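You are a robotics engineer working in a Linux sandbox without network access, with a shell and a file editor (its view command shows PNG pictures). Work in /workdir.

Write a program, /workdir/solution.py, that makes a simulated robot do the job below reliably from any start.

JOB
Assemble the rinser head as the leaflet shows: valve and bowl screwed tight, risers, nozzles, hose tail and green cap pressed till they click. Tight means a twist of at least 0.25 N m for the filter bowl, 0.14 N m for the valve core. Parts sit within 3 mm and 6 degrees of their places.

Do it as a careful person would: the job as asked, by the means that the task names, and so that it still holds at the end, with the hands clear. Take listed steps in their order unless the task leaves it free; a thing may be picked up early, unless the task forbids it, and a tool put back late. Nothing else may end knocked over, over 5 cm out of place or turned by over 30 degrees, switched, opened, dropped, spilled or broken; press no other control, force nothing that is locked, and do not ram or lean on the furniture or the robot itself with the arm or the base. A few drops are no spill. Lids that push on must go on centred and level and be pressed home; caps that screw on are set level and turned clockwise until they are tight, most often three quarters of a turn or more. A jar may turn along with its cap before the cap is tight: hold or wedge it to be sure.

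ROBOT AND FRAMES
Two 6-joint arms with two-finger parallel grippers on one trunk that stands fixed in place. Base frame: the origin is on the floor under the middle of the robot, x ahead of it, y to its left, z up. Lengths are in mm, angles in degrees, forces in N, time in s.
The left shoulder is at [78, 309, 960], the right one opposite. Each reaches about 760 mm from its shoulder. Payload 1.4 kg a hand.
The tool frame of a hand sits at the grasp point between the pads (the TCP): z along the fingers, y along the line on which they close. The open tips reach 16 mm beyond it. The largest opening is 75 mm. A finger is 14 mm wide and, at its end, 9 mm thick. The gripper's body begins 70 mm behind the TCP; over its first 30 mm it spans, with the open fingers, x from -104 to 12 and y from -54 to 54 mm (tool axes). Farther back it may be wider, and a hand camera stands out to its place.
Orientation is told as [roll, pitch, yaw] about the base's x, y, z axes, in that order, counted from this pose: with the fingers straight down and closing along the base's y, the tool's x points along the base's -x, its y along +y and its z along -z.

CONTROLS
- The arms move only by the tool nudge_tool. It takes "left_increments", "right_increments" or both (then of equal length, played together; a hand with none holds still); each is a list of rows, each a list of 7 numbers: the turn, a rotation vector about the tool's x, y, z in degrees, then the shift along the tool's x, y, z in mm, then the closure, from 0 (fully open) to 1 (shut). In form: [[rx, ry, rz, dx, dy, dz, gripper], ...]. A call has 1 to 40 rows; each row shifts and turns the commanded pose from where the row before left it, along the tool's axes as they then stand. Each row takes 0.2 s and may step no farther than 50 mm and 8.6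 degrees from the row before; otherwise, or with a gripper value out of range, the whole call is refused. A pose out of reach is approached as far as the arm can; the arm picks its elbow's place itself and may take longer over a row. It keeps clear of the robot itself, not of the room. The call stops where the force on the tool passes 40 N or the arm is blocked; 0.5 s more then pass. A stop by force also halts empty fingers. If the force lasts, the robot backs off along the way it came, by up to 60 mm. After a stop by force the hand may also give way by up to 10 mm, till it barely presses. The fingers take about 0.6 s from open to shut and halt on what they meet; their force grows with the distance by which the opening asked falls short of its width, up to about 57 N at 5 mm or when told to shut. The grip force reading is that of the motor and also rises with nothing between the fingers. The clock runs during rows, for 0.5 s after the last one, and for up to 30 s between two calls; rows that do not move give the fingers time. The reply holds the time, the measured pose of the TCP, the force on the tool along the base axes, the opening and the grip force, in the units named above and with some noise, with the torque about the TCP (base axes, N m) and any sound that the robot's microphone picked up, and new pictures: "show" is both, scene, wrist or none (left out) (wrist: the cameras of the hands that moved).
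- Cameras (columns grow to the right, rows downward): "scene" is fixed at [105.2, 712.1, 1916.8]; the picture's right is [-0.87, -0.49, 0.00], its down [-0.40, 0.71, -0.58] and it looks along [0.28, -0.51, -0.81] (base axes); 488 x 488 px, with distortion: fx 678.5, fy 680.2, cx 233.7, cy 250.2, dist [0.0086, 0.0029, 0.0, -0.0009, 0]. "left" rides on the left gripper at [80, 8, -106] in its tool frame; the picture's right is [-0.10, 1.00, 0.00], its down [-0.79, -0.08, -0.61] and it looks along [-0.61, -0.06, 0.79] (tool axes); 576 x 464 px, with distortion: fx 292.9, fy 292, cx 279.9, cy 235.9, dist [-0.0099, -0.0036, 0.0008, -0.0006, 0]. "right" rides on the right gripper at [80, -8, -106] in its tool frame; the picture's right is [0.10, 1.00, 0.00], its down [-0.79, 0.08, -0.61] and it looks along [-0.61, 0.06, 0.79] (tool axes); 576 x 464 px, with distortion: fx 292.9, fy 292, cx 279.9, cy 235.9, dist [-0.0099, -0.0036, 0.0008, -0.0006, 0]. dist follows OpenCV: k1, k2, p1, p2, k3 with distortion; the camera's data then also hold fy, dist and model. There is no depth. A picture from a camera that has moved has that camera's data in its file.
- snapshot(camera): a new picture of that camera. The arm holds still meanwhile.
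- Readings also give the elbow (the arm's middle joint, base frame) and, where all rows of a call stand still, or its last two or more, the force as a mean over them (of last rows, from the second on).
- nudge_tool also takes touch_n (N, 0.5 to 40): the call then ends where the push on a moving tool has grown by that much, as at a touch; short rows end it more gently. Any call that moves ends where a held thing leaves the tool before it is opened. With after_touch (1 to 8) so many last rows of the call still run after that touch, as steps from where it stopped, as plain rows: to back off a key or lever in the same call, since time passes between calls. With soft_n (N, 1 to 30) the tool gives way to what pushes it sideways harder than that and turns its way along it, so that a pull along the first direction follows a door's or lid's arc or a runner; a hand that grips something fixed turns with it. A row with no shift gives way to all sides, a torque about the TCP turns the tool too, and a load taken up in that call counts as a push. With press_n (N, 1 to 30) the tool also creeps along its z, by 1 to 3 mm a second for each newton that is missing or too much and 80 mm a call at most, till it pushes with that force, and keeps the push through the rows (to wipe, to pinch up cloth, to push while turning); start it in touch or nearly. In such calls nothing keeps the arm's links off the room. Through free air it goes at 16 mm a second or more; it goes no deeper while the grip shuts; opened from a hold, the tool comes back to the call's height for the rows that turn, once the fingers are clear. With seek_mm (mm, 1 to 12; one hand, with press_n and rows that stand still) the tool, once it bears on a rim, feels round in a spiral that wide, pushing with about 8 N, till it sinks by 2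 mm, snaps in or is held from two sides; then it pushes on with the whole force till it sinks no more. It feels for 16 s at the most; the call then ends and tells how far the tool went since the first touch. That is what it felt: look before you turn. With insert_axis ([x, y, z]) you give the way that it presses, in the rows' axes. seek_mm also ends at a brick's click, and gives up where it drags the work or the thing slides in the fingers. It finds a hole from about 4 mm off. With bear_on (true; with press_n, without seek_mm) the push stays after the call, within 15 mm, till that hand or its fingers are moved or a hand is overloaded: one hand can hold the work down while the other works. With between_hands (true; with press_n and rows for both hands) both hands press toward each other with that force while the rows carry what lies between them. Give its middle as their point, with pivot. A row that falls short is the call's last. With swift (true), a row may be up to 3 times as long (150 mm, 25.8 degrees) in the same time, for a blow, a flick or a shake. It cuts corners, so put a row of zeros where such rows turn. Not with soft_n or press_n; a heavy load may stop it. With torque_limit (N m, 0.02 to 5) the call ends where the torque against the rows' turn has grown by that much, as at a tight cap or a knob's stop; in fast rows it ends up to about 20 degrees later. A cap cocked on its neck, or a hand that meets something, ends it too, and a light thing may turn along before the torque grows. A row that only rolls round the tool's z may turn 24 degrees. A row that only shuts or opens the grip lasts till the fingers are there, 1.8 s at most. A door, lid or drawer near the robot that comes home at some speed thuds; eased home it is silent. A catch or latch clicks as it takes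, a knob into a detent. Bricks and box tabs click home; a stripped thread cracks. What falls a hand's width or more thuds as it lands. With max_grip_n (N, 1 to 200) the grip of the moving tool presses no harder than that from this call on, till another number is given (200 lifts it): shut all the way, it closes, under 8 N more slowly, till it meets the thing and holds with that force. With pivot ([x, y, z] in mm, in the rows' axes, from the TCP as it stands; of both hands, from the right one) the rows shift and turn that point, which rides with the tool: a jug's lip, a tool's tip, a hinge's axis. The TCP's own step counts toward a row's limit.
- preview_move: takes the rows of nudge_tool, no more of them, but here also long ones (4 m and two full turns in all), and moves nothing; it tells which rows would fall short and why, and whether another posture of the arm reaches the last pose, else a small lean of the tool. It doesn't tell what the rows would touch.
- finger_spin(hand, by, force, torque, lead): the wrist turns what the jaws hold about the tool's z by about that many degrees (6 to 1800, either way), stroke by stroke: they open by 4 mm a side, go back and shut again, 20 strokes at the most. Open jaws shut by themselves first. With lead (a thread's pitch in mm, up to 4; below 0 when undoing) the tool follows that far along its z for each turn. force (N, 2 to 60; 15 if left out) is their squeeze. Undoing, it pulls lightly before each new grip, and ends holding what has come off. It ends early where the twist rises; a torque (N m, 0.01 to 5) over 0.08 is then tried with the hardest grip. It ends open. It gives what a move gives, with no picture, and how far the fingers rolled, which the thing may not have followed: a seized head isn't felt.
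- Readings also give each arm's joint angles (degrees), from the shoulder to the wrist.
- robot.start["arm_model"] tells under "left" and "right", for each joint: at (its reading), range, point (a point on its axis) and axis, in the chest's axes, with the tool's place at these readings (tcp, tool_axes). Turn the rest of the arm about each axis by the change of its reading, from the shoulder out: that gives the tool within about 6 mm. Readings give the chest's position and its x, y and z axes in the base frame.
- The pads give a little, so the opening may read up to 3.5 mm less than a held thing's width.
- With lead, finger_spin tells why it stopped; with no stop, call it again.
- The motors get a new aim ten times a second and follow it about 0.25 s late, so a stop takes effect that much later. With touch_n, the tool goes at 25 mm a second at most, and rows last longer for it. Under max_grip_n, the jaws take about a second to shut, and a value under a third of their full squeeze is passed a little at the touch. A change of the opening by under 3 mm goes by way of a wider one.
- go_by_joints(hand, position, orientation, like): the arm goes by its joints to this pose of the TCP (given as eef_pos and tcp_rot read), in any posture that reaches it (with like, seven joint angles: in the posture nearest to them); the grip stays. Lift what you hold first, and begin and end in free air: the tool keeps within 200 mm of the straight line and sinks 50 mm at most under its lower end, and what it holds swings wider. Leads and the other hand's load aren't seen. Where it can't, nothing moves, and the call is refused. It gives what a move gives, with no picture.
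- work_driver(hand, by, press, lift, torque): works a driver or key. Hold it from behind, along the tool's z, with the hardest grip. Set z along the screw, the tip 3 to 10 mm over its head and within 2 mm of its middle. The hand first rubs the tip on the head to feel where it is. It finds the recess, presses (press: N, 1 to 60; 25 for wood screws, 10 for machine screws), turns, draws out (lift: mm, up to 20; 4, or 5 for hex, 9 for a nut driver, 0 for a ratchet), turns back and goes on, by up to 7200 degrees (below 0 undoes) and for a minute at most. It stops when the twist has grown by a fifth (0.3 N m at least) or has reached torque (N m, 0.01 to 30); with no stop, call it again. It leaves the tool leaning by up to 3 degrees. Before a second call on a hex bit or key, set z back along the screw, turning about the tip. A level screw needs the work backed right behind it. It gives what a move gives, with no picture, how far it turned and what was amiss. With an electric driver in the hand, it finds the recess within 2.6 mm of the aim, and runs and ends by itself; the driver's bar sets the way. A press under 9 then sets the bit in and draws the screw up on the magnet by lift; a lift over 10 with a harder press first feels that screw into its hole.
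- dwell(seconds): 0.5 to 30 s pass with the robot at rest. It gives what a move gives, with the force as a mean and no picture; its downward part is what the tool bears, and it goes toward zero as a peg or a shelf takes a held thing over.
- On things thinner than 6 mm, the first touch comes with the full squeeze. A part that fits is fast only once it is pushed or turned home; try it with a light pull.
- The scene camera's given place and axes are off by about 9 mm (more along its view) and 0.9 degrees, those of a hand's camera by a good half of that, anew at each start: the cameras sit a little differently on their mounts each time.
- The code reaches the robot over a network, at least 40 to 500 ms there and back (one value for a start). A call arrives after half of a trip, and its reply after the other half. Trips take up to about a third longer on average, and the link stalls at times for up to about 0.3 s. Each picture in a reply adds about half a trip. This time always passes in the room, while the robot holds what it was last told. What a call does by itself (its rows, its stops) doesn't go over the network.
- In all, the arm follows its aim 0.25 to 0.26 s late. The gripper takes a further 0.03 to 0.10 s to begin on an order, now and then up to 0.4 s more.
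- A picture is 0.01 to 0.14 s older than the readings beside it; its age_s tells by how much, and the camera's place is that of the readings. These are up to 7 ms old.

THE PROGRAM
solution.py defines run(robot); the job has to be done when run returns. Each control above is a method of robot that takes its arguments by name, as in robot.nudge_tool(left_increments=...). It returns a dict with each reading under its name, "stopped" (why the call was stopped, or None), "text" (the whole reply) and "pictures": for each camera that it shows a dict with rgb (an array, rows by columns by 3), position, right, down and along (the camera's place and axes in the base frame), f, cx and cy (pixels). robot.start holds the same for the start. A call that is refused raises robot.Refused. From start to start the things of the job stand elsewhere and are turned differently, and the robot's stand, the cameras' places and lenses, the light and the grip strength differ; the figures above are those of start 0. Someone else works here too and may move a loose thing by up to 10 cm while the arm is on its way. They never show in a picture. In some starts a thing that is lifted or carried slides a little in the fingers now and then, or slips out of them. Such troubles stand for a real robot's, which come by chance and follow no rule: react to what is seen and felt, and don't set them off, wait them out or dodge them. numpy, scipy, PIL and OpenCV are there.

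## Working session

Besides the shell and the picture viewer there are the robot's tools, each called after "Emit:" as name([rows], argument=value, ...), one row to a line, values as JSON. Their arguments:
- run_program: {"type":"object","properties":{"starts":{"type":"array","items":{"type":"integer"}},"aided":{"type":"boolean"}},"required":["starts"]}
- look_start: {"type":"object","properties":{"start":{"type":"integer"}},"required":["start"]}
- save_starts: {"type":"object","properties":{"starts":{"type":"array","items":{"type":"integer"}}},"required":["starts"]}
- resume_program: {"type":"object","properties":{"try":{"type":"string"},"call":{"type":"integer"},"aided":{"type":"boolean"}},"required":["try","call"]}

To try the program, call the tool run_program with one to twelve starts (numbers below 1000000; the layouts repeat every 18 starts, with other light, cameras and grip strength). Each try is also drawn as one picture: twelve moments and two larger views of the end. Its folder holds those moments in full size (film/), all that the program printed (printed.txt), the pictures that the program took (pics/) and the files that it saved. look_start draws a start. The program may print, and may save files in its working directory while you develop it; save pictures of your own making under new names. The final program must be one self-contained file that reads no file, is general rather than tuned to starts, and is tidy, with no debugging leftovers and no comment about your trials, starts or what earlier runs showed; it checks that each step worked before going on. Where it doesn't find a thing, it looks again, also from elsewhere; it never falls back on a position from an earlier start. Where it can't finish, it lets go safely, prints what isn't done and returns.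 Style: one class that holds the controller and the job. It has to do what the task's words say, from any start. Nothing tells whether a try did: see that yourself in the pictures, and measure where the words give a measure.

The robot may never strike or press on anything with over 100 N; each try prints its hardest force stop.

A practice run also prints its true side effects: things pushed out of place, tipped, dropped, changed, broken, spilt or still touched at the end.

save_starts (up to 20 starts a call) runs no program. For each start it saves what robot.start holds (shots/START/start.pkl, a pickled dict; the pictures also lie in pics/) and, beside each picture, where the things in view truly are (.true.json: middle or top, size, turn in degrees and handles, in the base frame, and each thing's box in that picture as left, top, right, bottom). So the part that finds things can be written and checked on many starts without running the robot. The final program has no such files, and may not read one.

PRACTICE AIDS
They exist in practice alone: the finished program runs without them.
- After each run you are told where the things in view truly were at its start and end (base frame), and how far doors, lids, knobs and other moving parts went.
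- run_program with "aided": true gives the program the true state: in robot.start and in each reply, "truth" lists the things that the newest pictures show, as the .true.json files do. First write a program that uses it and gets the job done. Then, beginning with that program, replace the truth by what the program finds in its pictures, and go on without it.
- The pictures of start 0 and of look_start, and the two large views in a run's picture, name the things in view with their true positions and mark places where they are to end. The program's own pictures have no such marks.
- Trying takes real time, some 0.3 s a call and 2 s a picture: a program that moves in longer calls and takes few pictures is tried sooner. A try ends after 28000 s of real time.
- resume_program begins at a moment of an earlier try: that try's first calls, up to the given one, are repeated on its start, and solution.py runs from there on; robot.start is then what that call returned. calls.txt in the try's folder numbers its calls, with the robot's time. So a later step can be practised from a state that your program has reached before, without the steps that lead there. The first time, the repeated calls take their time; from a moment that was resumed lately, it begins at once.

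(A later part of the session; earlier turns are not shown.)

```bash
cd /workdir; cat src/h_job.py
```

```text
    # ------------------------------------------------------------ keeping track of things

    def take_bearings(self, view, kinds=LANDMARKS):
        """Corrects where a hand is thought to be by the nearest landmark that shows well in its view."""
        doubt = 2 * sum(self.eye_doubt(view)) + np.diag([2, 2, 1, 0.02, 0.02, 0.02])
        known = [self.landmarks[kind] for kind in kinds if kind in self.landmarks]
        for thing in sorted(known, key=lambda thing: norm(thing.pose[:3, 3] - self.tool(view.hand)[:3, 3])):
            fit = self.sight(SHAPES[thing.kind], view, thing.pose, doubt, (8, 4, 3, 2, 1.5, 1.5), self.parts)
            change = thing.pose @ inv(fit.pose)
            tip = self.tool(view.hand)[:3, 3]
            if fit.matched > 45 and fit.quality > 0.5 and norm(apply(change, tip) - tip) < 10:
                self.fix[view.hand], view.eye = change @ self.fix[view.hand], change @ view.eye
                return True
        return False

    def views_of(self, point, distance):
        """Yields views of a point from ever other sides, with an empty hand where one can get there."""
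        relief, taken = self.relief(self.held.values()), []
        options = []
        for hand, swing, lean in itertools.product(HANDS, range(-90, 91, 30), range(-15, 46, 15)):
            pose = tool_pose(point, heading(point - SHOULDER[hand]) + swing, lean) @ shift(z=-distance)
            margin = joint_margin(self.motors_for(hand, pose))
            if margin > 3 and room_on(relief, pose[None], hand_at(FULL_GAP), HAND[:, 3])[0] > 25:
                cost = abs(lean) / 15 + abs(swing) / 90 + 10 / margin + 9 * bool(self.held[hand])
                options.append((cost + norm(self.tool(hand)[:3, 3] - point) / 250, hand, pose))
        for _, hand, pose in sorted(options, key=lambda option: option[0]):
            if all(angle_between(pose[:3, 0], other[:3, 0]) > 55 for other in taken):
                taken.append(pose)
                self.gap[hand] = self.gap[hand] if self.held[hand] else FULL_GAP
                self.travel(hand, pose)
                view = self.picture(hand)
                self.take_bearings(view)
                yield view

    def look_for(self, kind, near=None):
        """Finds one more part of a kind: round a point if one is given, else or then all over the bench."""
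        spots = [np.array([x, y, TABLE]) for y in (-330, -110, 110, 330) for x in (420, 580)]
        for spot in spots if near is None else [np.r_[near[:2], TABLE], *spots]:
            views = []
            for view in itertools.islice(self.views_of(spot, 190), 3):
                views.append(view)
                found = self.search(kind, views, 1, spot, 170) if len(views) > 1 else []
                if found:
                    self.parts += found
                    return
        raise Setback(f"a {kind} is nowhere to be seen")

    def forget(self, part):
        self.parts = [other for other in self.parts if other is not part]

    def find_manifold(self):
        """Finds the manifold again after it has been moved."""
        manifold = self.landmarks["manifold"]
        for view in self.views_of(manifold.pose[:3, 3], 210):
            fits = [fit_shape(SHAPES["manifold"], [view], lambda x, pose=pose: pose @ planar(x[0], x[1], x[2], x[3]),
                              [10, 10, 2, 4], (14, 7, 4, 3, 2, 1.5), self.parts)
                    for pose in [manifold.pose, *search_flat("manifold", view)]]
            best = max(fits, key=lambda fit: fit.matched)
            if best.matched > 100 and best.quality > 0.55:
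                manifold.pose = shift(z=TABLE - best.pose[2, 3]) @ best.pose
                for part in self.fitted():
                    part.pose = manifold.pose @ frame(part.seat)
                return
        raise Setback("the manifold is nowhere to be seen")

    def notice_gaps(self, view):
        """Marks as lost the loose parts that the view should show and does not."""
        places = np.array([shift(dx, dy) for dx in range(-8, 9, 4) for dy in range(-8, 9, 4)])
        for part in self.loose():
            if norm(middle_of(part) - view.eye[:3, 3]) < 380:
                net, area = colour_match(part.kind, places @ part.pose, [view], self.things([part]))
                part.lost = part.lost or (area > 150 and net.max() < -0.55 * area)

    def track(self, part, view):
        """Fits a loose part anew to a close view; returns how far it has shifted, or None if it lies otherwise."""
        middle, least = middle_of(part), LEAST_SCORE.get(part.kind, 0.9) - 0.25
        screens = self.screens_near(middle, SIZE[part.kind], [part])
        resting = abs(self.rested(part.kind, part.pose)[2, 3] - part.pose[2, 3]) < 1.5
        same = self.refined(part.kind, part.pose, [view], screens, 0 if resting else 1)
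        other = self.identify(part.kind, [view], np.r_[middle[:2], self.floor_under(middle)], [part])
        best = other if other and other.score > max(same.score + 0.25, least) else same
        if best.score < least:
            part.lost = True
            return None
        change, part.pose = best.pose @ inv(part.pose), best.pose
        return change if best is same and norm(apply(change, middle) - middle) < 8 else None

    def see_in_hand(self, view):
        """Measures how the held part sits between the fingers, where it may have slid or swivelled."""
        part, tool = self.held[view.hand], view.eye @ inv(self.mount(view.hand))
        views = [whole(view)]

        def fitted(guess, doubt):
            fit = fit_shape(SHAPES[part.kind], views, lambda x: tool @ twist(x) @ guess, doubt, (3, 3, 2, 1.5, 1.5))
            return rated(part.kind, fit, views)

        steps = np.array([(dx, 0, dz) for dx in np.arange(-12, 12.1, 1.5) for dz in np.arange(-14, 14.1, 1.4)])
        swivels, slides = np.arange(-42, 43, 6), np.array([frame(step) for step in steps])
        guesses = np.array([slides @ turn(Y * swivel) @ part.gripped for swivel in swivels])
        match = match_map(part.kind, tool @ guesses, views) - 0.004 * norm(steps, axis=1) - 0.002 * np.abs(swivels)[:, None]
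        same = fitted(part.gripped, [1.5, 0.6, 1, 1, 1.5, 1])
        other = fitted(guesses[np.unravel_index(match.argmax(), match.shape)], [3, 0.6, 3, 1, 4, 1])
        best = other if other.score > same.score + 0.12 else same
        part.pose, part.in_hand = best.pose, inv(tool) @ best.pose
        if best is other:
            part.gripped = part.in_hand
        return best

    def see_seat(self, view, step):
        """The frame of the manifold as what carries the step's seat has it, which may stand a little askew."""
        hosts = [part for part in self.fitted() if abs(part.seat[2] + HEIGHT[part.kind] - step.mouth) < 3]
        shape = [Record(**{**vars(solid), "middle": solid.middle + part.seat})
                 for part in hosts for solid in SHAPES[part.kind]]
        manifold = self.landmarks["manifold"].pose
        if not shape:
            return manifold
        fit = fit_shape(shape, [view], lambda x: manifold @ frame(step.place) @ planar(*x) @ frame(-step.place),
                        [1.5, 1.5, 0.5, 0.7], (5, 3, 2, 1.5), [p for p in self.things(hosts) if p.kind != "board"])
        return fit.pose if fit.matched > 25 and fit.quality > 0.4 else manifold

    def see_fitted(self, part, view):
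        """The height over its seat at which a fitted part shows, or None if it does not show there."""
        manifold, views = self.landmarks["manifold"].pose, [whole(view)]
        screens = self.screens_near(middle_of(part), 30, [part])
        poses = np.array([manifold @ frame(part.seat + Z * rise) for rise in np.arange(-8, 12.1, 0.5)])
        pose = poses[match_map(part.kind, [poses], views, screens).argmax()]
        fit = fit_shape(SHAPES[part.kind], views, lambda x: pose @ frame(x), [0.5, 0.5, 3], (3, 2, 1.5), screens)
        shown = rated(part.kind, fit, views, screens).score > LEAST_SCORE.get(part.kind, 0.9) - 0.35
        return (inv(manifold) @ fit.pose)[2, 3] - part.seat[2] if shown else None

    # ------------------------------------------------------------ picking up and putting down

    def way_back(self, tool):
        """The way back from a tool pose along which the camera keeps the part in sight, per mm of height."""
        return tool[:3, 2] / tool[2, 2] if tool[2, 0] > 0.1 and tool[2, 2] < -0.5 else Z

    def opening(self, part, tool, width):
        """The widest useful opening of the fingers round a part that keeps them clear of other things."""
        relief = self.relief([part])
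        gaps = np.minimum(width + 2 * np.array([10, 8, 6, LEAST_SPARE]), FULL_GAP)
        rooms = np.array([room_on(relief, tool[None], hand_at(gap + 3), HAND[:, 3])[0] for gap in gaps])
        return gaps[np.argmax(rooms >= min(rooms.max(), 4) - 0.5)]

    def grip(self, hand, part, width):
        """Shuts the fingers on a part and makes sure that they have it."""
        opening = self.gap[hand]
        self.set_gap(hand, 0)
        if not -6 < self.reading[hand + "_finger_gap"] - width < 3.5:
            self.set_gap(hand, opening)
            raise Setback(f"the fingers missed the {part.kind}")
        self.held[hand], part.width = part, width
        part.in_hand = inv(self.tool(hand)) @ part.pose

    def pick(self, move):
        """Looks at a part from just above, and lifts it if it still lies as the move has it."""
        hand, part, way = move.hand, move.part, self.way_back(move.pick)
        self.gap[hand] = min(move.grasp.width + 30, FULL_GAP)
        self.travel(hand, frame(way * 55) @ move.pick)
        view = self.picture(hand)
        self.take_bearings(view)
        change = self.track(part, view)
        self.notice_gaps(view)
        if change is None or any(other.lost for other in self.parts):
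            return False
        goal = change @ move.pick
        self.gap[hand] = self.opening(part, goal, move.grasp.width)
        self.approach(hand, goal, way, (30, 22, 12, 5))
        if self.arrive(hand, goal, 1.6) > 6:
            raise Setback(f"the fingers met something beside the {part.kind}")
        self.grip(hand, part, move.grasp.width)
        part.in_hand = part.gripped = centred(inv(self.tool(hand)) @ goal @ inv(move.grasp.pose), move.grasp)
        self.follow(hand, self.sweep(hand, [self.posture[hand], self.raised(hand, goal, 35)], 12))
        self.see_in_hand(self.picture(hand))
        return True

    def best_hold(self, hand, poses, fitting=False):
        """Which of these poses the held part can best be brought to as it sits in the fingers, or None."""
        part = self.held[hand]
        grasp = Record(pose=inv(part.in_hand), width=part.width, fits=True)
        cost = self.hold_costs(hand, [grasp], poses, self.relief([part]), fitting, leeway=2.5)[0][0]
        return poses[cost.argmin()] if np.isfinite(cost.min()) else None

    def put(self, hand, place=None):
        """Sets the held part down: at the place if it still can be, else wherever there is room."""
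        part = self.held[hand]

        def choices():
            if place is not None:
                yield spins_of(part.kind, place)
            relief = self.relief([part])
            for stance in (np.eye(4), turn(Y * 90))[:1 if part.kind in ("bar", "seal") else 2]:
                yield from (spins_of(part.kind, pose) for pose in self.free_places(part.kind, stance, relief))
            yield from (turns_of(part.kind, pose) for pose in self.free_places(part.kind, part.pose, relief))

        place = next((pose for pose in (self.best_hold(hand, poses) for poses in choices()) if pose is not None), None)
        if place is None:
            raise Setback(f"there is no place to put the {part.kind} down")
        self.travel(hand, shift(z=30) @ place @ inv(part.in_hand))
        view = self.picture(hand)
        self.see_in_hand(view)
        self.take_bearings(view)
        goal = place @ inv(part.in_hand)
        self.approach(hand, goal, Z, (20, 12, 5))
        self.lower(hand, part.in_hand[:3, 3], 14)
        self.push(hand, part.in_hand[:3, 3], (1, 0), 1)
        part.pose = frame((self.tool(hand) @ part.in_hand - place)[:3, 3] * [1, 1, 0]) @ place
        self.release(hand)

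    def release(self, hand):
        """Opens the fingers and draws them back from the part."""
        part, self.held[hand] = self.held[hand], None
        self.set_gap(hand, self.opening(part, self.tool(hand), part.width))
        self.draw_back(hand)

    def draw_back(self, hand):
        tool = self.tool(hand)
        stations = [self.raised(hand, frame(self.way_back(tool) * rise) @ tool, 0) for rise in (0, 20, 55)]
        self.follow(hand, self.sweep(hand, stations, 12))

    # ------------------------------------------------------------ fitting

    def line_up(self, hand, step):
        """Brings the held part just over its seat; returns the tool's pose with the part's foot at the mouth."""
        part, manifold = self.held[hand], self.landmarks["manifold"].pose
        pose = self.best_hold(hand, self.seat_poses(step, manifold), True)
        if pose is None:
            raise Setback(f"the {part.kind} sits awry in the fingers")
        mouth = shift(*step.place[:2], step.mouth) @ frame(axes=(inv(manifold) @ pose)[:3, :3])
        above = max(heights_on(self.relief([part]), pose[:3, 3])[0] - TABLE - step.mouth, 0)
        self.travel(hand, manifold @ shift(z=above + 24) @ mouth @ inv(part.in_hand))
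        for last in (False, True):
            view = self.picture(hand)
            self.see_in_hand(view)
            if not self.take_bearings(view, ["manifold"]):
                self.landmarks["manifold"].lost = True
                raise Setback("the manifold is not where it was")
            part.pose = self.tool(hand) @ part.in_hand
            goal = self.see_seat(view, step) @ mouth @ inv(part.in_hand)
            if not last:
                self.approach(hand, goal, Z, (above + 15, above + 9, 9)[:2 + (above > 3)])
        return goal

    def dip(self, hand, goal, heights):
        """Lifts the held part and lowers it from one height over a pose to another, always in the same way.

        The joints all come from the same side each time, so friction holds them back by the same amount.
        """
        foot = self.held[hand].in_hand[:3, 3]
        level = self.steered(hand, goal, foot, 0 * Z)
        steering = self.steering(hand, foot, level)
        top, bottom = (level + height * steering[:, 2] for height in heights)
        aside = np.eye(6)[4] * np.copysign(1.0, steering[4, 2])
        rise = heights[0] - (apply(self.pose_at(hand, self.posture[hand]), foot) - apply(goal, foot))[2]
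        lifted, high = self.posture[hand] + max(rise, 0) * steering[:, 2], top + 6 * steering[:, 2]
        self.follow(hand, [lifted, high + aside, high + aside, (high + top + aside) / 2,
                           *np.linspace(top, bottom, int(np.ptp(heights) / 1.5) + 2)])

    def try_seat(self, hand, step, goal):
        """Lowers the held part at a pose, after rehearsing that in the air; returns whether it has gone in."""
        foot, clicks = self.held[hand].in_hand[:3, 3], self.clicks
        mouth, depth = apply(goal, foot), step.mouth - step.place[2] - step.slack

        def sunk():
            return mouth[2] - apply(self.tool(hand), foot)[2]

        for height, share in ((7, 0.9), (5, 0.7), (5, 0.6), (5, 0.5), (5, 0.5)):
            self.dip(hand, goal, (height + 4, height))
            miss = self.learn(hand, foot, mouth + Z * height, share)
            if norm(miss * [1, 1, 0.4]) < 1 and height < 7:
                break
        self.dip(hand, goal, (5, 0))
        self.lower(hand, foot, depth + (0 if step.slack else 7))
        resting = sunk()
        if self.clicks > clicks or resting > max(0.7 * depth, 7 * (step.kind in STIFF_FITS)):
            return True
        self.press(hand, foot, mouth, step.brace, 17 if step.kind in STIFF_FITS else 8, clicks + 1)
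        if self.clicks > clicks or sunk() > max(0.62 * depth, resting + 2):
            return True
        self.push(hand, foot, (3, 0), 1)
        self.follow(hand, [self.posture[hand] + rise * self.steering(hand, foot, self.posture[hand])[:, 2]
                           for rise in np.arange(3, max(sunk(), 0) + 13, 3)])
        return False

    def enter(self, hand, step):
        """Lowers the held part into its seat; where it lands on the rim, it is lifted and tried a little aside."""
        for count, spot in enumerate(likely_misses(self.tool(hand)[:3, 0])):
            if count % (2 if step.kind in STIFF_FITS else 4) == 0:
                goal = self.line_up(hand, step)
            if self.try_seat(hand, step, frame(spot) @ goal):
                return frame(spot) @ goal
        raise Setback(f"the {step.kind} does not find its way in")

    def press(self, hand, point, line, brace, most, clicks):
        """Pushes down ever harder along the upright line through a place, till so many clicks have taken.

        It ends pushing lightly, since a pull undoes them.
        """
        force = 3

        def slant():
            aside = brace * self.landmarks["manifold"].pose[:3, 0]
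            aside = aside + 0.5 * (line - apply(self.tool(hand), point)) * [1, 1, 0] / (force + 3)
            return aside * min(1, 0.45 / max(norm(aside), 0.01))

        while force < most - 1:
            stop, force = self.push(hand, point, (force, force + 2.5), 2, slant()), force + 2.5
            if stop or self.clicks >= clicks:
                break
        self.push(hand, point, (min(force, 12), 4), 2, slant())

    def fit(self, hand, step):
        """Takes the held part to its seat, clicks it home if it is that sort, and looks whether it sits there."""
        part, foot = self.held[hand], self.held[hand].in_hand[:3, 3]
        line = apply(self.enter(hand, step), foot)
        part.step, part.seat, part.turned, part.tight = step, step.place.copy(), 0.0, False
        part.pose = self.landmarks["manifold"].pose @ frame(part.seat)
        if step.kind == "bar" or self.clicks < len(self.clicking()) and step.kind not in STIFF_FITS:
            self.press(hand, foot, line, step.brace, 15, len(self.clicking()))
        elif step.kind not in STIFF_FITS:
            self.push(hand, foot, (4, 3), 1)
        self.release(hand)
        view = self.picture(hand)
        self.take_bearings(view, ["manifold"])
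        if self.see_fitted(part, view) is None and (step.manner != "click" or self.clicks < len(self.clicking())):
            part.step, part.seat, part.lost = None, None, True
            raise Setback(f"the {part.kind} did not stay in its seat")

    def clicking(self):
        """The fitted parts that have to click, the newest first."""
        parts = [part for part in self.fitted() if part.step.manner == "click"]
        return sorted(parts, key=lambda part: [step is part.step for step in LEAFLET].index(True), reverse=True)

    def poke(self, part, most):
        """Presses a fitted part home with the fingertips, by way of the bar if that covers it."""
        top, gap = part.seat + Z * HEIGHT[part.kind], POKE_GAP.get(part.kind, 0.0)
        for bar in (other for other in self.fitted() if other.kind == "bar" and part.kind == "riser"):
            top, gap = bar.seat + [np.copysign(50, top[0]), 0, HEIGHT["bar"]], 0.0
        top, relief, ways = apply(self.landmarks["manifold"].pose, top), self.relief(), []
        for hand, swing, lean in itertools.product(HANDS, range(-105, 106, 15), range(-20, 46, 5)):
            tip = np.array([np.clip(-lean / 3, -4, 4), 0, 14.5])
            tool = tool_pose(top, heading(top - SHOULDER[hand]) + swing, lean) @ frame(-tip)
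            margin = joint_margin(self.motors_for(hand, np.array([tool, shift(z=40) @ tool]))).min()
            if margin > 1:
                room = room_on(relief, (shift(z=4) @ tool)[None], hand_at(gap)[8:], HAND[8:, 3])[0]
                ways.append(((lean / 12) ** 2 + abs(swing) / 60 + 12 / margin + max(5 - room, 0) ** 2, hand, tool, tip))
        if not ways:
            raise Setback(f"no finger reaches the {part.kind}")
        _, hand, tool, tip = min(ways, key=lambda way: way[0])
        self.gap[hand] = 40.0
        self.travel(hand, shift(z=45) @ tool)
        self.take_bearings(self.picture(hand), ["manifold"])
        self.gap[hand] = gap
        self.approach(hand, tool, Z, (28, 20, 13, 9), tip)
        self.lower(hand, tip, 20)
        if abs(apply(self.tool(hand), tip)[2] - top[2] - 2) < 7:
            self.press(hand, tip, top, part.step.brace, most, len(self.clicking()))
        self.push(hand, tip, (3, 0), 1)
        self.follow(hand, self.sweep(hand, [self.posture[hand], self.raised(hand, tool, 45)], 12))

    def secure(self):
        """Presses the parts that click, one after another, till all their clicks have taken."""
        parts = self.clicking()
        suspects = parts[:1] + sorted(parts[1:], key=lambda part: part.kind != "riser")
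        for most, part in itertools.product((19, 29), suspects):
            if self.clicks < len(parts):
                self.poke(part, most)
        return self.clicks >= len(parts)

    # ------------------------------------------------------------ screwing

    def stroke_for(self, part):
        """The hand and its tool poses for the longest easy clockwise stroke on a fitted part."""
        relief, ways = self.relief([part]), []
        grasps = [grasp for grasp in GRASPS[part.kind]
                  if grasp.fits and grasp.pose[2, 2] < -0.6 and apply(grasp.pose, 16 * Z)[2] > 16.5]
        poses = np.array([part.pose @ turn(-Z * spin) for spin in range(0, 360, STROKE_STEP)])
        for hand in HANDS:
            costs, tools = self.hold_costs(hand, grasps, poses, relief)
            for grasp, cost, row in zip(grasps, costs, tools):
                order = np.roll(np.arange(len(cost)), -cost.argmax())
                for easy, run in itertools.groupby(order, lambda k, cost=cost: cost[k] < 9):
                    run = list(run)
                    if easy and len(run) > 3:
                        ways.append((cost[run].mean() + grasp.cost + 200 / len(run), hand, grasp, row[run]))
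        if not ways:
            raise Setback(f"no grasp can turn the {part.kind}")
        return min(ways, key=lambda way: way[0])[1:]

    def twist_on(self, hand, part):
        """The twist with which the held part resists a clockwise turn."""
        lever = (self.tool(hand)[:3, 3] - part.pose[:3, 3]) / 1000
        return (self.reading[hand + "_wrist_torque"] + np.cross(lever, self.reading[hand + "_ft_force"]))[2]

    def stroke(self, hand, tools, strains):
        """Turns the held part through the tool poses, step by step once it resists; returns whether it is tight.

        It is when the twist is well over what is needed, or stays over it while the fingers slip.
        """
        part, path = self.held[hand], self.motors_for(hand, tools)
        load, needed = self.load(hand, part.in_hand[:3, 3], -4 * Z), part.step.twist_needed
        at, wary = 0, 3 * bool(strains)
        while at < len(path) - 1:
            if wary:
                at, wary = at + 1, wary - 1
                self.follow(hand, path[at:at + 1], load)
                reached = at
            elif self.follow(hand, path[at + 1:], load, torque_limit=0.25):
                reached, wary = norm(tools[:, :3, 1] - self.tool(hand)[:3, 1], axis=1).argmin(), 4
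            else:
                reached = len(path) - 1
            at, strain = max(at, reached), self.twist_on(hand, part)
            if strain > 0.15:
                strains.append(strain)
                wary = 3
            elif not wary:
                strains.clear()
            if strain > 1.6 * needed + 0.14 or sum(past > needed + 0.1 for past in strains) > 7:
                break
        else:
            part.turned += STROKE_STEP * at
            return False
        part.turned += STROKE_STEP * at
        return True

    def tighten(self, part):
        """Screws a part down stroke by stroke till it is tight."""
        hand, grasp, tools = self.stroke_for(part)
        way, strains = self.way_back(tools[0]), []
        self.gap[hand] = opening = self.opening(part, tools[0], grasp.width)
        self.travel(hand, frame(way * 55) @ tools[0])
        self.take_bearings(self.picture(hand), ["manifold"])
        self.approach(hand, tools[0], way, (30, 20, 10, 4))
        start = part.seat[2]
        while part.turned < 1.8 * THREAD_TURN:
            lowered = shift(z=part.seat[2] - start) @ tools
            self.arrive(hand, lowered[0], 2)
            self.grip(hand, part, grasp.width)
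            tight = self.stroke(hand, lowered, strains)
            part.seat = part.step.place - Z * THREAD_DEPTH * (1 if tight else min(part.turned / THREAD_TURN, 1))
            part.pose = self.landmarks["manifold"].pose @ frame(part.seat)
            bias = self.bias[hand]
            self.push(hand, part.in_hand[:3, 3], (3, 0), 2)
            if tight:
                self.release(hand)
                if part.turned < THREAD_TURN / 2:
                    raise Setback(f"the {part.kind} jams before it is home")
                part.tight = True
                return
            self.held[hand], self.bias[hand] = None, bias
            self.set_gap(hand, opening)
            self.follow(hand, self.motors_for(hand, lowered[::-3]))
        self.draw_back(hand)
        part.step, part.seat = None, None
        raise Setback(f"the {part.kind} does not take its thread")

    # ------------------------------------------------------------ the job

    def tidy_up(self):
        """Empties the hands, and finds again whatever is not where it was thought to be."""
        for hand in HANDS:
            part = self.held[hand]
            if part and part.seat is not None:
                self.release(hand)
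            elif part:
                self.put(hand)
        if self.landmarks["manifold"].lost:
            self.find_manifold()
            self.landmarks["manifold"].lost = False
        for part in [part for part in self.parts if part.lost]:
            self.forget(part)
            self.look_for(part.kind, middle_of(part))

    def advance(self, step):
        """Does the next thing that a step of the leaflet needs; returns whether the step is done."""
        self.tidy_up()
        part = next((part for part in self.fitted() if part.step is step), None)
        if part:
            if step.manner == "screw" and not part.tight:
                self.tighten(part)
            self.secure()
            return True
        if not any(part.kind == step.kind for part in self.loose()):
            self.look_for(step.kind)
        move = self.next_move(step)
        if self.pick(move):
            if move.final:
                self.fit(move.hand, step)
            else:
                self.put(move.hand, move.place)
        return False

    def carry_out(self, step):
        trouble = Setback("it takes too many moves")
        for _ in range(16):
            try:
                if self.advance(step):
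                    return
            except Setback as setback:
                trouble = setback
        raise trouble

    def take_stock(self):
        """Looks over the bench and finds the manifold and the parts."""
        views = self.survey()
        if "manifold" not in self.landmarks:
            raise Setback("the manifold is nowhere to be seen")
        for kind, count in PARTS.items():
            self.parts += self.search(kind, views, count)

    def finish(self):
        """Lets go of whatever is held, and takes both hands clear."""
        for hand in HANDS:
            try:
                if self.held[hand]:
                    (self.put if self.held[hand].seat is None else self.release)(hand)
                self.travel(hand, PARK[hand])
            except Setback as setback:
                print(f"The {hand} hand is not clear: {setback}.")

    def work(self):
        """Does the job, and tells how far it got."""
        steps = list(LEAFLET)
        try:
            self.take_stock()
            while steps:
                self.carry_out(steps[0])
                steps.pop(0)
        except Setback as setback:
            print(f"Stopped: {setback}. Not fitted: {', '.join(step.kind for step in steps)}.")
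        self.finish()
        if self.clicks < len(self.clicking()):
            print(f"Only {self.clicks} of {len(self.clicking())} parts were heard to click.")
        elif not steps:
            print("The rinser head is assembled.")


def run(robot):
    RinserAssembly(robot).work()
```

```bash
cd /workdir; cat src/a_geometry.py; cat src/c_grasps.py; cat src/g_plan.py
```

```text
import itertools
import re
from types import SimpleNamespace as Record

import cv2
import numpy as np
from scipy.optimize import least_squares
from scipy.spatial.transform import Rotation

# ---------------------------------------------------------------- frames (4 x 4, mm and degrees)

X, Y, Z = np.eye(3)
HANDS = ("left", "right")
FINGERS_DOWN = np.diag([-1.0, 1.0, -1.0])
inv = np.linalg.inv
norm = np.linalg.norm


def unit(v):
    v = np.asarray(v, float)
    return v / np.maximum(norm(v, axis=-1, keepdims=True), 1e-9)


def frame(place=(0, 0, 0), axes=np.eye(3)):
    pose = np.eye(4)
    pose[:3, :3], pose[:3, 3] = axes, place
    return pose


def turn(vector):
    return frame(axes=cv2.Rodrigues(np.radians(np.array(vector, float)))[0])


def shift(x=0.0, y=0.0, z=0.0):
    return frame((x, y, z))


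def twist(step):
    """The frame shifted by step[:3] and turned by the rotation vector step[3:]."""
    return frame(step[:3]) @ turn(step[3:])


def untwist(pose):
    return np.r_[pose[:3, 3], Rotation.from_matrix(pose[:3, :3]).as_rotvec(degrees=True)]


def planar(x, y, z, yaw):
    return shift(x, y, z) @ turn(Z * yaw)


def apply(pose, points):
    return np.asarray(points, float) @ pose[:3, :3].T + pose[:3, 3]


def heading(v):
    return np.degrees(np.arctan2(v[1], v[0]))


def angle_between(a, b):
    return np.degrees(np.arccos(np.clip(unit(a) @ unit(b), -1, 1)))


def ring(count):
    a = np.arange(count) * 2 * np.pi / count
    return np.c_[np.cos(a), np.sin(a), np.zeros(count)]


# ---------------------------------------------------------------- the arms

SIDE = {"left": -1, "right": 1}
SHOULDER = {hand: np.array([60.0, -300.0 * SIDE[hand], 960.0]) for hand in HANDS}
UPPER_ARM, FOREARM, ELBOW_STEP, WRIST_LINK, SHOULDER_STEP = 264.0, 245.0, 60.0, 74.0, 20.0
WRIST_TO_TCP = np.array([44.4, 0.0, 166.2])
JOINT_LOW = np.array([-148.0, -88, 30, -88, 2, -118])
JOINT_HIGH = np.array([173.0, 118, 175, 88, 178, 118])
JOINT_LAG = np.array([0.25, 0.75, 0.55, 0.37, 0.43, 0.4])  # how far friction keeps a joint from its aim
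BACKLASH = np.array([0.16, 0.06, 0.02, 0.01, 0.03, 0.05])
USUAL_BIAS = np.array([0, -0.2, 0, 0, 0, 0])
STIFFNESS = np.array([80, 80, 80, 10, 10, 10]) * 1000 * np.radians(1) ** 2  # N mm of work per square degree
JOINT_PLAY = np.array([0.1, 0.1, 0.05, 0.1, 0.18, 0.1])  # what is left unknown of a joint's angle


def forward(hand, q):
    side = SIDE[hand]
    pitch = np.radians(np.cumsum(q[1:4]))
    sin, cos = np.sin(pitch), np.cos(pitch)
    out = SHOULDER_STEP + UPPER_ARM * sin[0] + FOREARM * sin[1] - ELBOW_STEP * cos[1] + WRIST_LINK * sin[2]
    up = UPPER_ARM * cos[0] + FOREARM * cos[1] + ELBOW_STEP * sin[1] + WRIST_LINK * cos[2]
    wrist = planar(*SHOULDER[hand], side * q[0]) @ shift(out, 0, up) @ turn(Y * sum(q[1:4]))
    return wrist @ turn(X * side * (q[4] - 90)) @ turn(Z * side * q[5]) @ frame(WRIST_TO_TCP)


def inverse(hand, pose):
    """Joint angles for one pose or a stack of poses; NaN where out of reach."""
    side, axes = SIDE[hand], pose[..., :3, :3]
    wrist = pose[..., :3, 3] - SHOULDER[hand] - axes @ WRIST_TO_TCP
    swing = np.arctan2(wrist[..., 1], wrist[..., 0])
    sin, cos = np.sin(swing)[..., None], np.cos(swing)[..., None]
    ahead = cos * axes[..., 0, :] + sin * axes[..., 1, :]
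    aside = cos * axes[..., 1, :] - sin * axes[..., 0, :]
    pitch = np.arctan2(ahead[..., 2], axes[..., 2, 2]) % (2 * np.pi)
    out = np.hypot(wrist[..., 0], wrist[..., 1]) - SHOULDER_STEP - WRIST_LINK * np.sin(pitch)
    up = wrist[..., 2] - WRIST_LINK * np.cos(pitch)
    lower = np.hypot(FOREARM, ELBOW_STEP)
    stretch = (out ** 2 + up ** 2 - UPPER_ARM ** 2 - lower ** 2) / (2 * UPPER_ARM * lower)
    bend = np.arccos(np.where(np.abs(stretch) <= 1, stretch, np.nan))
    shoulder = np.arctan2(out, up) - np.arctan2(lower * np.sin(bend), UPPER_ARM + lower * np.cos(bend))
    elbow = bend + np.arctan2(ELBOW_STEP, FOREARM)
    yaw = np.pi / 2 - side * np.arcsin(np.clip(aside[..., 2], -1, 1))
    roll = side * np.arctan2(aside[..., 0], aside[..., 1])
    return np.degrees(np.stack([side * swing, shoulder, elbow, pitch - shoulder - elbow, yaw, roll], -1))


def joint_margin(q):
    return np.nan_to_num(np.minimum(q - JOINT_LOW, JOINT_HIGH - q).min(-1), nan=-99.0)


def tool_pose(place, azimuth, lean=0.0, roll=0.0):
    """The fingers point down, their tips leaning toward the azimuth; the camera is behind them at roll 0."""
    return planar(*place, azimuth) @ turn(-Y * lean) @ frame(axes=FINGERS_DOWN) @ turn(Z * roll)


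def slopes_of(function, count, step=0.01):
    """The value of a vector function at zero, and its derivatives there."""
    value = function(np.zeros(count))
    return value, np.stack([function(step * way) - value for way in np.eye(count)], 1) / step


def bent(q, lag):
    """The links' angles for the motors' angles q, which trail their aim by lag: sag under gravity, and backlash."""
    r, sag = np.radians(q), np.zeros(np.shape(q))
    sag[..., 1], sag[..., 2] = 0.59 * np.sin(r[..., 1]) - 0.49, 0.44
    sag[..., 3] = 0.92 * np.sin(r[..., 1:4].sum(-1)) - 0.14 * np.cos(r[..., 5]) - 0.27
    sag[..., 4] = 0.61 * np.cos(r[..., 4]) + 0.17 * np.sin(r[..., 5])
    return q + sag - BACKLASH * np.tanh(2 * np.nan_to_num(lag) / JOINT_LAG)


def true_forward(hand, q, error):
    """The tool's pose for an arm whose error holds six joint offsets and a shift of its base."""
    return frame(error[6:9]) @ forward(hand, q + error[:6])


def error_prior(hand):
    """Information on an arm's error: it turns the tool by degrees, but shifts it by little."""
    q = inverse(hand, tool_pose(SHOULDER[hand] + [320, 0, -40], 0))
    slopes = slopes_of(lambda error: true_forward(hand, q, error)[:3, 3], 9)[1]
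    return slopes.T @ slopes / 2.0 ** 2 + np.diag(np.array([0.7, 0.35, 0.25, 2.8, 2.5, 2.5, 14, 4, 1.2]) ** -2)


# ---------------------------------------------------------------- the hand's shape, and the ways to hold a part

FULL_GAP = 75.0
LEAST_SPARE = 4.0  # between an open finger and the part
PARK = {hand: tool_pose((270, -470 * SIDE[hand], 1000), 0) for hand in HANDS}


def box_points(low, high, step):
    """Points over the faces of a box."""
    spans = [np.linspace(a, b, int(np.ceil((b - a) / step)) + 1) for a, b in zip(low, high)]
    points = np.stack(np.meshgrid(*spans), -1).reshape(-1, 3)
    return points[((points == low) | (points == high)).any(1)]


def hand_points():
    """Points on the shut hand in the tool's frame: x, y, z, the room that each needs, and its finger's side."""
    rows = []
    for z in (16, 9, 1, -8, -18, -30, -43, -57):
        back, thick = np.interp(-z, [-16, 0, 33, 70], [-6, -16, -46, -78]), np.interp(-z, [-16, 14, 52], [6, 10, 22])
        rows += [(x, side * y, z, np.interp(-z, [-16, 0, 30], [0, 1, 4]), side)
                 for x in np.linspace(back, 7, int((7 - back) / 11) + 2) for y in (0, thick) for side in (1, -1)]
    body = np.vstack([box_points((-104, -56, -100), (12, 56, -70), 15), box_points((66, -20, -124), (94, 20, -92), 16),
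                      box_points((12, -12, -150), (70, 12, -110), 24), box_points((-90, -46, -215), (2, 46, -125), 46)])
    return np.vstack([rows, np.c_[body, np.tile([6, 0], (len(body), 1))]])


HAND = hand_points()


def hand_at(gap):
    return HAND[:, :3] + HAND[:, 4:] * Y * gap / 2


# Where a part is pinched: height on its axis, width there, and how much less good than the best place that is.
PINCHES = {"riser": ((46, 16, 0), (32, 16, 1)), "nozzle": ((13.5, 18, 0),), "cartridge": ((45, 30, 0), (30, 30, 1)),
           "bowl": ((46, 48, 0), (32, 48, 1)), "core": ((23, 25, 0),), "cap": ((14, 34, 0),),
           "tail": ((21, 20, 0), (36, 12, 2)), "seal": ((2, 48, 0),)}


def grasps_of(kind):
    """The ways to hold a part: the tool's pose in the part's frame, the width, a cost, and if it can be fitted so."""
    grasps, body = [], HAND[HAND[:, 2] < -60, :3]

    def add(pose, width, cost, fits, depths):
        for depth in depths:
            tool = pose @ shift(z=-depth)
            if distance_to(SHAPES[kind], apply(tool, body)).min() > 8:
                grasps.append(Record(pose=tool, width=width, fits=fits, cost=cost + 0.08 * depth + 3 * (depth > 13)))

    if kind == "bar":
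        for along, lean in itertools.product(range(-75, 76, 25), range(-30, 51, 10)):
            add(tool_pose((along, 0, 15), 0, lean), 26, abs(along) / 30 + (lean / 35) ** 2, along == 0, (3, 8, 12))
        return grasps
    depths = {"seal": (11, 14), "nozzle": (4, 8, 11, 12.5)}.get(kind, (3, 7, 11))
    for (height, width, cost), lean in itertools.product(PINCHES[kind], np.arange(-180, 180, 7.5)):
        steep = min(abs(lean), 180 - abs(lean)) if kind == "seal" else 0
        add(tool_pose((0, 0, height), 0, lean), width, cost + (steep / 20) ** 2, True, depths)
    if kind not in ("seal", "cap"):
        add(shift(z=HEIGHT[kind] / 2) @ turn(X * 90), HEIGHT[kind], 3, False, (3, 7, 11))
    return grasps


GRASPS = {kind: grasps_of(kind) for kind in PARTS}


def any_pinches(part):
    """Ways to take a part from above just as it lies, good only for moving it."""
    grasps, middle = [], middle_of(part)
    for azimuth, lean, depth in itertools.product(range(0, 360, 15), range(-30, 46, 15), (7, 11)):
        tool = inv(part.pose) @ tool_pose(middle, azimuth, lean)
        across = apply(inv(tool), CORNERS[part.kind])[:, 1]
        if np.ptp(across) < FULL_GAP - 10:
            grasps.append(Record(pose=tool @ shift(0, (across.min() + across.max()) / 2, -depth), width=np.ptp(across),
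                                 fits=False, cost=np.ptp(across) / 5 + 0.08 * depth))
    return grasps


def centred(in_hand, grasp):
    """A part's pose in the tool's frame, once the shutting fingers have centred it and turned it square to them."""
    miss = untwist(in_hand @ grasp.pose)
    return twist(miss * [1, 0, 1, 0, 1, 0]) @ inv(grasp.pose)


def spins_of(kind, pose):
    """The part's pose, turned about its own axis in every way that looks the same."""
    if kind == "bar":
        return np.array([pose, pose @ turn(Z * 180)])
    level = np.degrees(np.arctan2(pose[2, 1], pose[2, 0])) if abs(pose[2, 2]) < 0.99 else -heading(pose[:, 0])
    return np.array([pose @ turn(Z * (level + spin)) for spin in range(0, 360, 10)])


def turns_of(kind, pose):
    """The part's pose, turned about the vertical as far as it keeps to the same patch of floor."""
    middle = apply(pose, Z * HEIGHT[kind] / 2)
    yaws = range(0, 360, 15 if kind != "bar" and abs(pose[2, 2]) > 0.9 else 180)
    return np.array([frame(middle) @ turn(Z * yaw) @ frame(-middle) @ pose for yaw in yaws])


def seat(kind, at, foot, mouth, manner, slack=0.0, twist_needed=0.0):
    """Where a part goes on the manifold: the heights over the deck of its foot there, and of what it enters.

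    The fingers may let go of it by the slack short of that. A push beyond the risers would lever the bar off them, so
    it is braced: slanted toward the bar's middle.
    """
    brace = -0.2 * np.sign(at[0]) * (kind == "nozzle" and abs(at[0]) > abs(RISER_PORTS[0][0]))
    return Record(kind=kind, place=np.array([*at, DECK + foot]), mouth=DECK + mouth, manner=manner, slack=slack,
                  brace=brace, twist_needed=twist_needed)


LEAFLET = (*(seat("riser", port, -12.6, 1.8, "click") for port in RISER_PORTS),
           seat("bar", (0, 46), 35.4, 47.4, "rest"),
           *(seat("nozzle", (x, 46), 53.6, 61.4, "click") for x in sorted(BAR_HOLES, key=abs, reverse=True)),
           seat("seal", NECK, 0, 11, "rest", 5),
           seat("cartridge", NECK, -0.6, 14.4, "rest"),
           seat("bowl", NECK, 7.4, 11, "screw", twist_needed=0.25),
           seat("core", VALVE_BOSS, -4.6, 6.3, "screw", twist_needed=0.14),
           seat("cap", VALVE_BOSS, 21.9, 31.4, "click"),
           seat("tail", HOSE_PORT, -11.6, 1.8, "click"))
THREAD_DEPTH, THREAD_TURN = 4.0, 1150  # about how far the screwed parts sink, and over how many degrees
STROKE_STEP = 6
STIFF_FITS = ("nozzle", "cap")  # these have to be pushed from their mouths on
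POKE_GAP = {"riser": 8.0, "tail": 4.0}  # the fingertips press on a tube's wall, not into its bore


def likely_misses(ahead, count=12):
    """Offsets at which to try a seat in turn, each the likeliest one left; sight errs most in the way ahead."""
    span = np.arange(-7, 7.1, 0.5)
    spots = np.stack(np.meshgrid(span, span, 0.0), -1).reshape(-1, 3)
    along = spots @ unit(ahead * [1, 1, 0])
    belief = (1 + along ** 2 / 9 + (norm(spots, axis=1) ** 2 - along ** 2) / 5) ** -3
    catches = 0.9 / (1 + (norm(spots[:, None] - spots, axis=-1) / 1.4) ** 5)
    for _ in range(count):
        best = (catches @ belief).argmax()
        belief *= 1 - catches[best]
        yield spots[best]


# Where the left hand's camera looks from at first (x, y, z, azimuth, lean); the right one mirrors it.
SURVEY = ((330, 430, 1000, 0, 0), (500, 440, 990, 10, 22), (440, 430, 960, -80, -10), (430, 230, 960, -75, -5),
          (500, 170, 990, -20, 25), (340, 150, 1000, -15, 0), (430, 150, 960, 65, 0))

RELIEF_CORNER, RELIEF_CELL, RELIEF_RINGS = np.array([100.0, -700.0]), 2.0, (0, 4, 8, 16)


def heights_on(relief, points):
    """Heights under points, each the greatest within one of the rings; far below where nothing is known."""
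    return sample(relief, (points[..., :2] - RELIEF_CORNER) / RELIEF_CELL, cv2.INTER_NEAREST)


def room_on(relief, poses, points, needs):
    """For each pose, by how much points that ride with it clear the relief, beyond what they need."""
    placed = points.astype(np.float32) @ np.swapaxes(poses[:, :3, :3], 1, 2).astype(np.float32) + poses[:, None, :3, 3]
    over = placed[..., 2:] - heights_on(relief, placed)
    return (np.maximum(over, np.float32([-99, 1.5, 5, 10])).min(-1) - needs).min(-1)


def sounds_in(text):
    return [sound.strip() for line in re.findall(r"heard: (.*)", text) for sound in line.split(",")]


class Setback(Exception):
    """A step went otherwise than meant; the job looks again and tries anew."""


    # ------------------------------------------------------------ planning

    def relief(self, but=()):
        """A height map of the bench with its things and the leaflet's stand, widened by each ring."""
        xs = RELIEF_CORNER[0] + RELIEF_CELL * np.arange(380)
        heights = np.tile(np.clip(TABLE + 2 * (xs - BENCH[1, 0]), TABLE, 1010), (700, 1)).astype(np.float32)
        solids = []
        for thing in self.things(but):
            for solid in (s for s in SHAPES[thing.kind] if s.half[2] > 0):
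                points = apply(thing.pose, hull_of(solid))
                solids.append((points[:, 2].max(), (points[:, :2] - RELIEF_CORNER) / RELIEF_CELL))
        for top, cells in sorted(solids, key=lambda solid: solid[0]):
            cv2.fillConvexPoly(heights, cv2.convexHull(np.round(16 * cells).astype(np.int32)), float(top), shift=4)
        sizes = [2 * int(ring_size / RELIEF_CELL) + 1 for ring_size in RELIEF_RINGS]
        return np.dstack([cv2.dilate(heights, cv2.getStructuringElement(cv2.MORPH_ELLIPSE, (n, n))) for n in sizes])

    def hold_costs(self, hand, grasps, poses, relief, fitting=False, leeway=0.0):
        """For each grasp and each pose of a part, how awkward that is for the hand, and the tool's pose."""
        tools = poses @ np.array([grasp.pose for grasp in grasps])[:, None]
        q = self.motors_for(hand, tools)
        margin = np.minimum(joint_margin(q), joint_margin(self.motors_for(hand, shift(z=30) @ tools)) + 3)
        lean = np.degrees(np.arccos(np.clip(-tools[..., 2, 2], -1, 1)))
        tip = np.degrees(np.arcsin(np.clip(np.abs(tools[..., 2, 1]), 0, 1)))
        cost = (lean / 32) ** 2 + (tip / 12) ** 2 + (np.maximum(18 - margin, 0) / 9) ** 2 + (q[..., 5] / 120) ** 2
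        cost += (np.maximum(tools[..., 2, 0], 0) / 0.4) ** 2 + (np.maximum(40 - q[..., 3], 0) / 14) ** 2 * (1 + fitting)
        cost += fitting * ((lean / 14) ** 2 + (lean / 19) ** 4 + (tip / 2) ** 2)
        cost[(margin < 2 - leeway) | (lean > 85) | (tip > 35)] = np.inf
        if fitting:
            cost[[not grasp.fits for grasp in grasps]] = np.inf
        widths, aloft = np.array([grasp.width for grasp in grasps]), HAND[:, 2] < -5
        for width in np.unique(widths):
            for spare in (LEAST_SPARE, 0, 2 * LEAST_SPARE):
                mine, points = np.isfinite(cost) & (widths == width)[:, None], hand_at(min(width + 2 * spare, FULL_GAP))
                if mine.any() and spare == LEAST_SPARE:
                    room = room_on(relief, tools[mine], points, HAND[:, 3])
                    cost[mine] += np.where(room < -0.5 - leeway, np.inf, (np.maximum(4 - room, 0) / 2.5) ** 2)
                elif mine.any() and spare:
                    room = room_on(relief, tools[mine], points[aloft], HAND[aloft, 3])
                    cost[mine] += (np.clip(10 - room, 0, 12) / 6) ** 2
                elif mine.any():
                    cost[mine] += np.where(room_on(relief, tools[mine], points[~aloft], 0) < -0.5 - leeway, np.inf, 0)
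        return cost, tools

    def holds(self, hand, grasps, poses, relief, fitting=False):
        """For each grasp of a part that may have any of these poses, the least cost and the tool's pose for it."""
        cost, tools = self.hold_costs(hand, grasps, poses, relief, fitting)
        best = np.arange(len(cost)), cost.argmin(1)
        return cost[best], tools[best]

    def free_places(self, kind, stance, relief, away_from=None):
        """Poses in which a part could be put down so tilted, within both hands' reach where possible."""
        stance, lying = frame(axes=stance[:3, :3]), stance[2, 2] < 0.9
        grid = np.stack(np.meshgrid(np.arange(350, 600, 8.0), np.arange(-220, 221, 8.0), TABLE), -1).reshape(-1, 3)
        grid[:, 2] = self.floor_under(grid)
        far = np.max([norm((grid - SHOULDER[hand])[:, :2], axis=1) for hand in HANDS], 0)
        if away_from is not None:
            far += 4 * np.maximum(170 - norm((grid - away_from)[:, :2], axis=1), 0)
        places = []
        if kind == "seal" and "board" in self.landmarks:
            places = [self.rested(kind, self.landmarks["board"].pose @ shift(x, -78)) for x in (-110, -60, 60, 110)]
            places = [pose for pose in places if heights_on(relief, apply(pose, CORNERS[kind]))[:, 2].max() < pose[2, 3] + 1]
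        for yaw in range(0, 180, 30) if kind == "bar" else range(0, 360, 45) if lying else (0,):
            axes = turn(Z * yaw) @ stance @ shift(z=-HEIGHT[kind] / 2)
            cover = apply(axes, CORNERS[kind][::3])
            if kind == "bar":
                feet = apply(axes, CORNERS[kind][::3] * [0.4, 1, 1])
            else:
                feet = np.vstack([cover, cover + 7 * unit(cover * [1, 1, 0])])
            flat = np.abs(heights_on(relief, grid[:, None] + feet)[..., 0] - grid[:, 2:]).max(1) < 1
            above = heights_on(relief, grid[:, None] + cover) - grid[:, 2, None, None]
            crowd = heights_on(relief, grid[:, None] + (RADIUS[kind] + 22) * ring(12))[..., -1] - grid[:, 2:]
            inland = inland_at(self.inland, grid[:, None] + cover).min(1)
            cost = far + 3 * np.clip(crowd, 0, 40).mean(1) + 3 * np.maximum(110 - inland, 0)
            cost[(grid[:, 2] > TABLE + 15) & (kind != "bar")] = np.inf
            cost[~flat | (above[..., 2].max(1) > 1) | (inland < (25 if kind == "bar" else 60))] = np.inf
            for _ in range(1 if lying else 2 if kind == "bar" else 3):
                if np.isfinite(cost.min()):
                    spot = grid[cost.argmin()]
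                    places.append(self.rested(kind, frame(spot) @ axes))
                    cost[norm(grid - spot, axis=1) < 60] = np.inf
        return places

    def seat_poses(self, step, manifold):
        """The poses in which a part may be let go of at its seat; a far bar has to come a little askew."""
        pose = manifold @ frame(step.place + Z * step.slack)
        tips = (0, -2, 2, -4, 4, -6, 6) if step.kind == "bar" else (0,)
        return np.concatenate([spins_of(step.kind, pose @ turn(X * tip)) for tip in tips])

    def stop_at(self, grasps, poses, relief, fitting=False):
        """A place in a chain of moves, with each hand's holds there."""
        return Record(pose=poses[0], fitting=fitting, rest=np.inf, move=None,
                      holds={hand: self.holds(hand, grasps, poses, relief, fitting) for hand in HANDS})

    def link(self, part, grasps, start, goals):
        """Gives a stop the move to one of the goals that leaves the least cost to the end."""
        own = np.array([grasp.cost for grasp in grasps])
        for goal, hand in itertools.product(goals, HANDS):
            cost = own + start.holds[hand][0] + goal.holds[hand][0] + goal.rest + 6
            best = cost.argmin()
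            if goal is not start and cost[best] < start.rest:
                start.rest, start.move = cost[best], Record(
                    part=part, hand=hand, grasp=grasps[best], pick=start.holds[hand][1][best], cost=cost[best],
                    place=goal.holds[hand][1][best] @ inv(grasps[best].pose), final=goal.fitting)

    def move_toward(self, part, step, without=()):
        """The first move of the best chain of moves that takes a part to its seat by way of free places, or None."""
        relief, grasps = self.relief([part, *without]), GRASPS[part.kind]
        tips = range(-28, 29, 7) if part.kind == "bar" else (0,)  # the fingers roll a bar square to them as they shut
        rolled = [part.pose @ shift(z=15) @ turn(X * tip) @ shift(z=-15) for tip in tips]
        source = self.stop_at(grasps, np.concatenate([spins_of(part.kind, pose) for pose in rolled]), relief)
        if np.isinf([source.holds[hand][0] for hand in HANDS]).all():
            return None
        stops = [self.stop_at(grasps, self.seat_poses(step, self.landmarks["manifold"].pose), relief, True)]
        stops[0].rest = 0
        for lying, enough in ((None, 13), (False, 30), (True, np.inf)):
            if lying is not None and not (lying and part.kind in ("bar", "seal")):
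                stops += [self.stop_at(grasps, spins_of(part.kind, pose), relief)
                          for pose in self.free_places(part.kind, turn(Y * 90 * lying), relief)]
            for start in [*stops[1:], *stops[1:], source]:
                self.link(part, grasps, start, stops)
            if source.rest < enough:
                break
        return source.move

    def move_aside(self, part, away_from):
        """The best move that takes a part, just as it lies, to a free place far enough from a point, or None."""
        relief, grasps = self.relief([part]), any_pinches(part)
        stops = [self.stop_at(grasps, turns_of(part.kind, pose), relief)
                 for pose in self.free_places(part.kind, part.pose, relief, away_from)]
        for stop in stops:
            stop.rest = 0
        source = self.stop_at(grasps, part.pose[None], relief)
        self.link(part, grasps, source, stops)
        return source.move

    def next_move(self, step):
        """What to move next for a step of the leaflet: one of its parts, or else what is in the way of one."""
        mine = [part for part in self.loose() if part.kind == step.kind]
        mine.sort(key=lambda part: norm(middle_of(part)[:2] - SHOULDER["right"][:2]) + 300 * (part.pose[2, 2] < 0.9))
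        for part in mine:
            move = self.move_toward(part, step)
            if move:
                return move
        for part in mine:
            near = sorted(self.loose(), key=lambda other: norm(middle_of(other) - middle_of(part)))[1:5]
            for group in [*([other] for other in near), near[:2], near]:
                if self.move_toward(part, step, group):
                    moves = (self.move_aside(other, middle_of(part)) for other in group)
                    move = next(filter(None, moves), None)
                    if move:
                        return move
            move = self.move_aside(part, middle_of(part))
            if move:
                return move
        raise Setback(f"no grasp reaches the {step.kind}")
```

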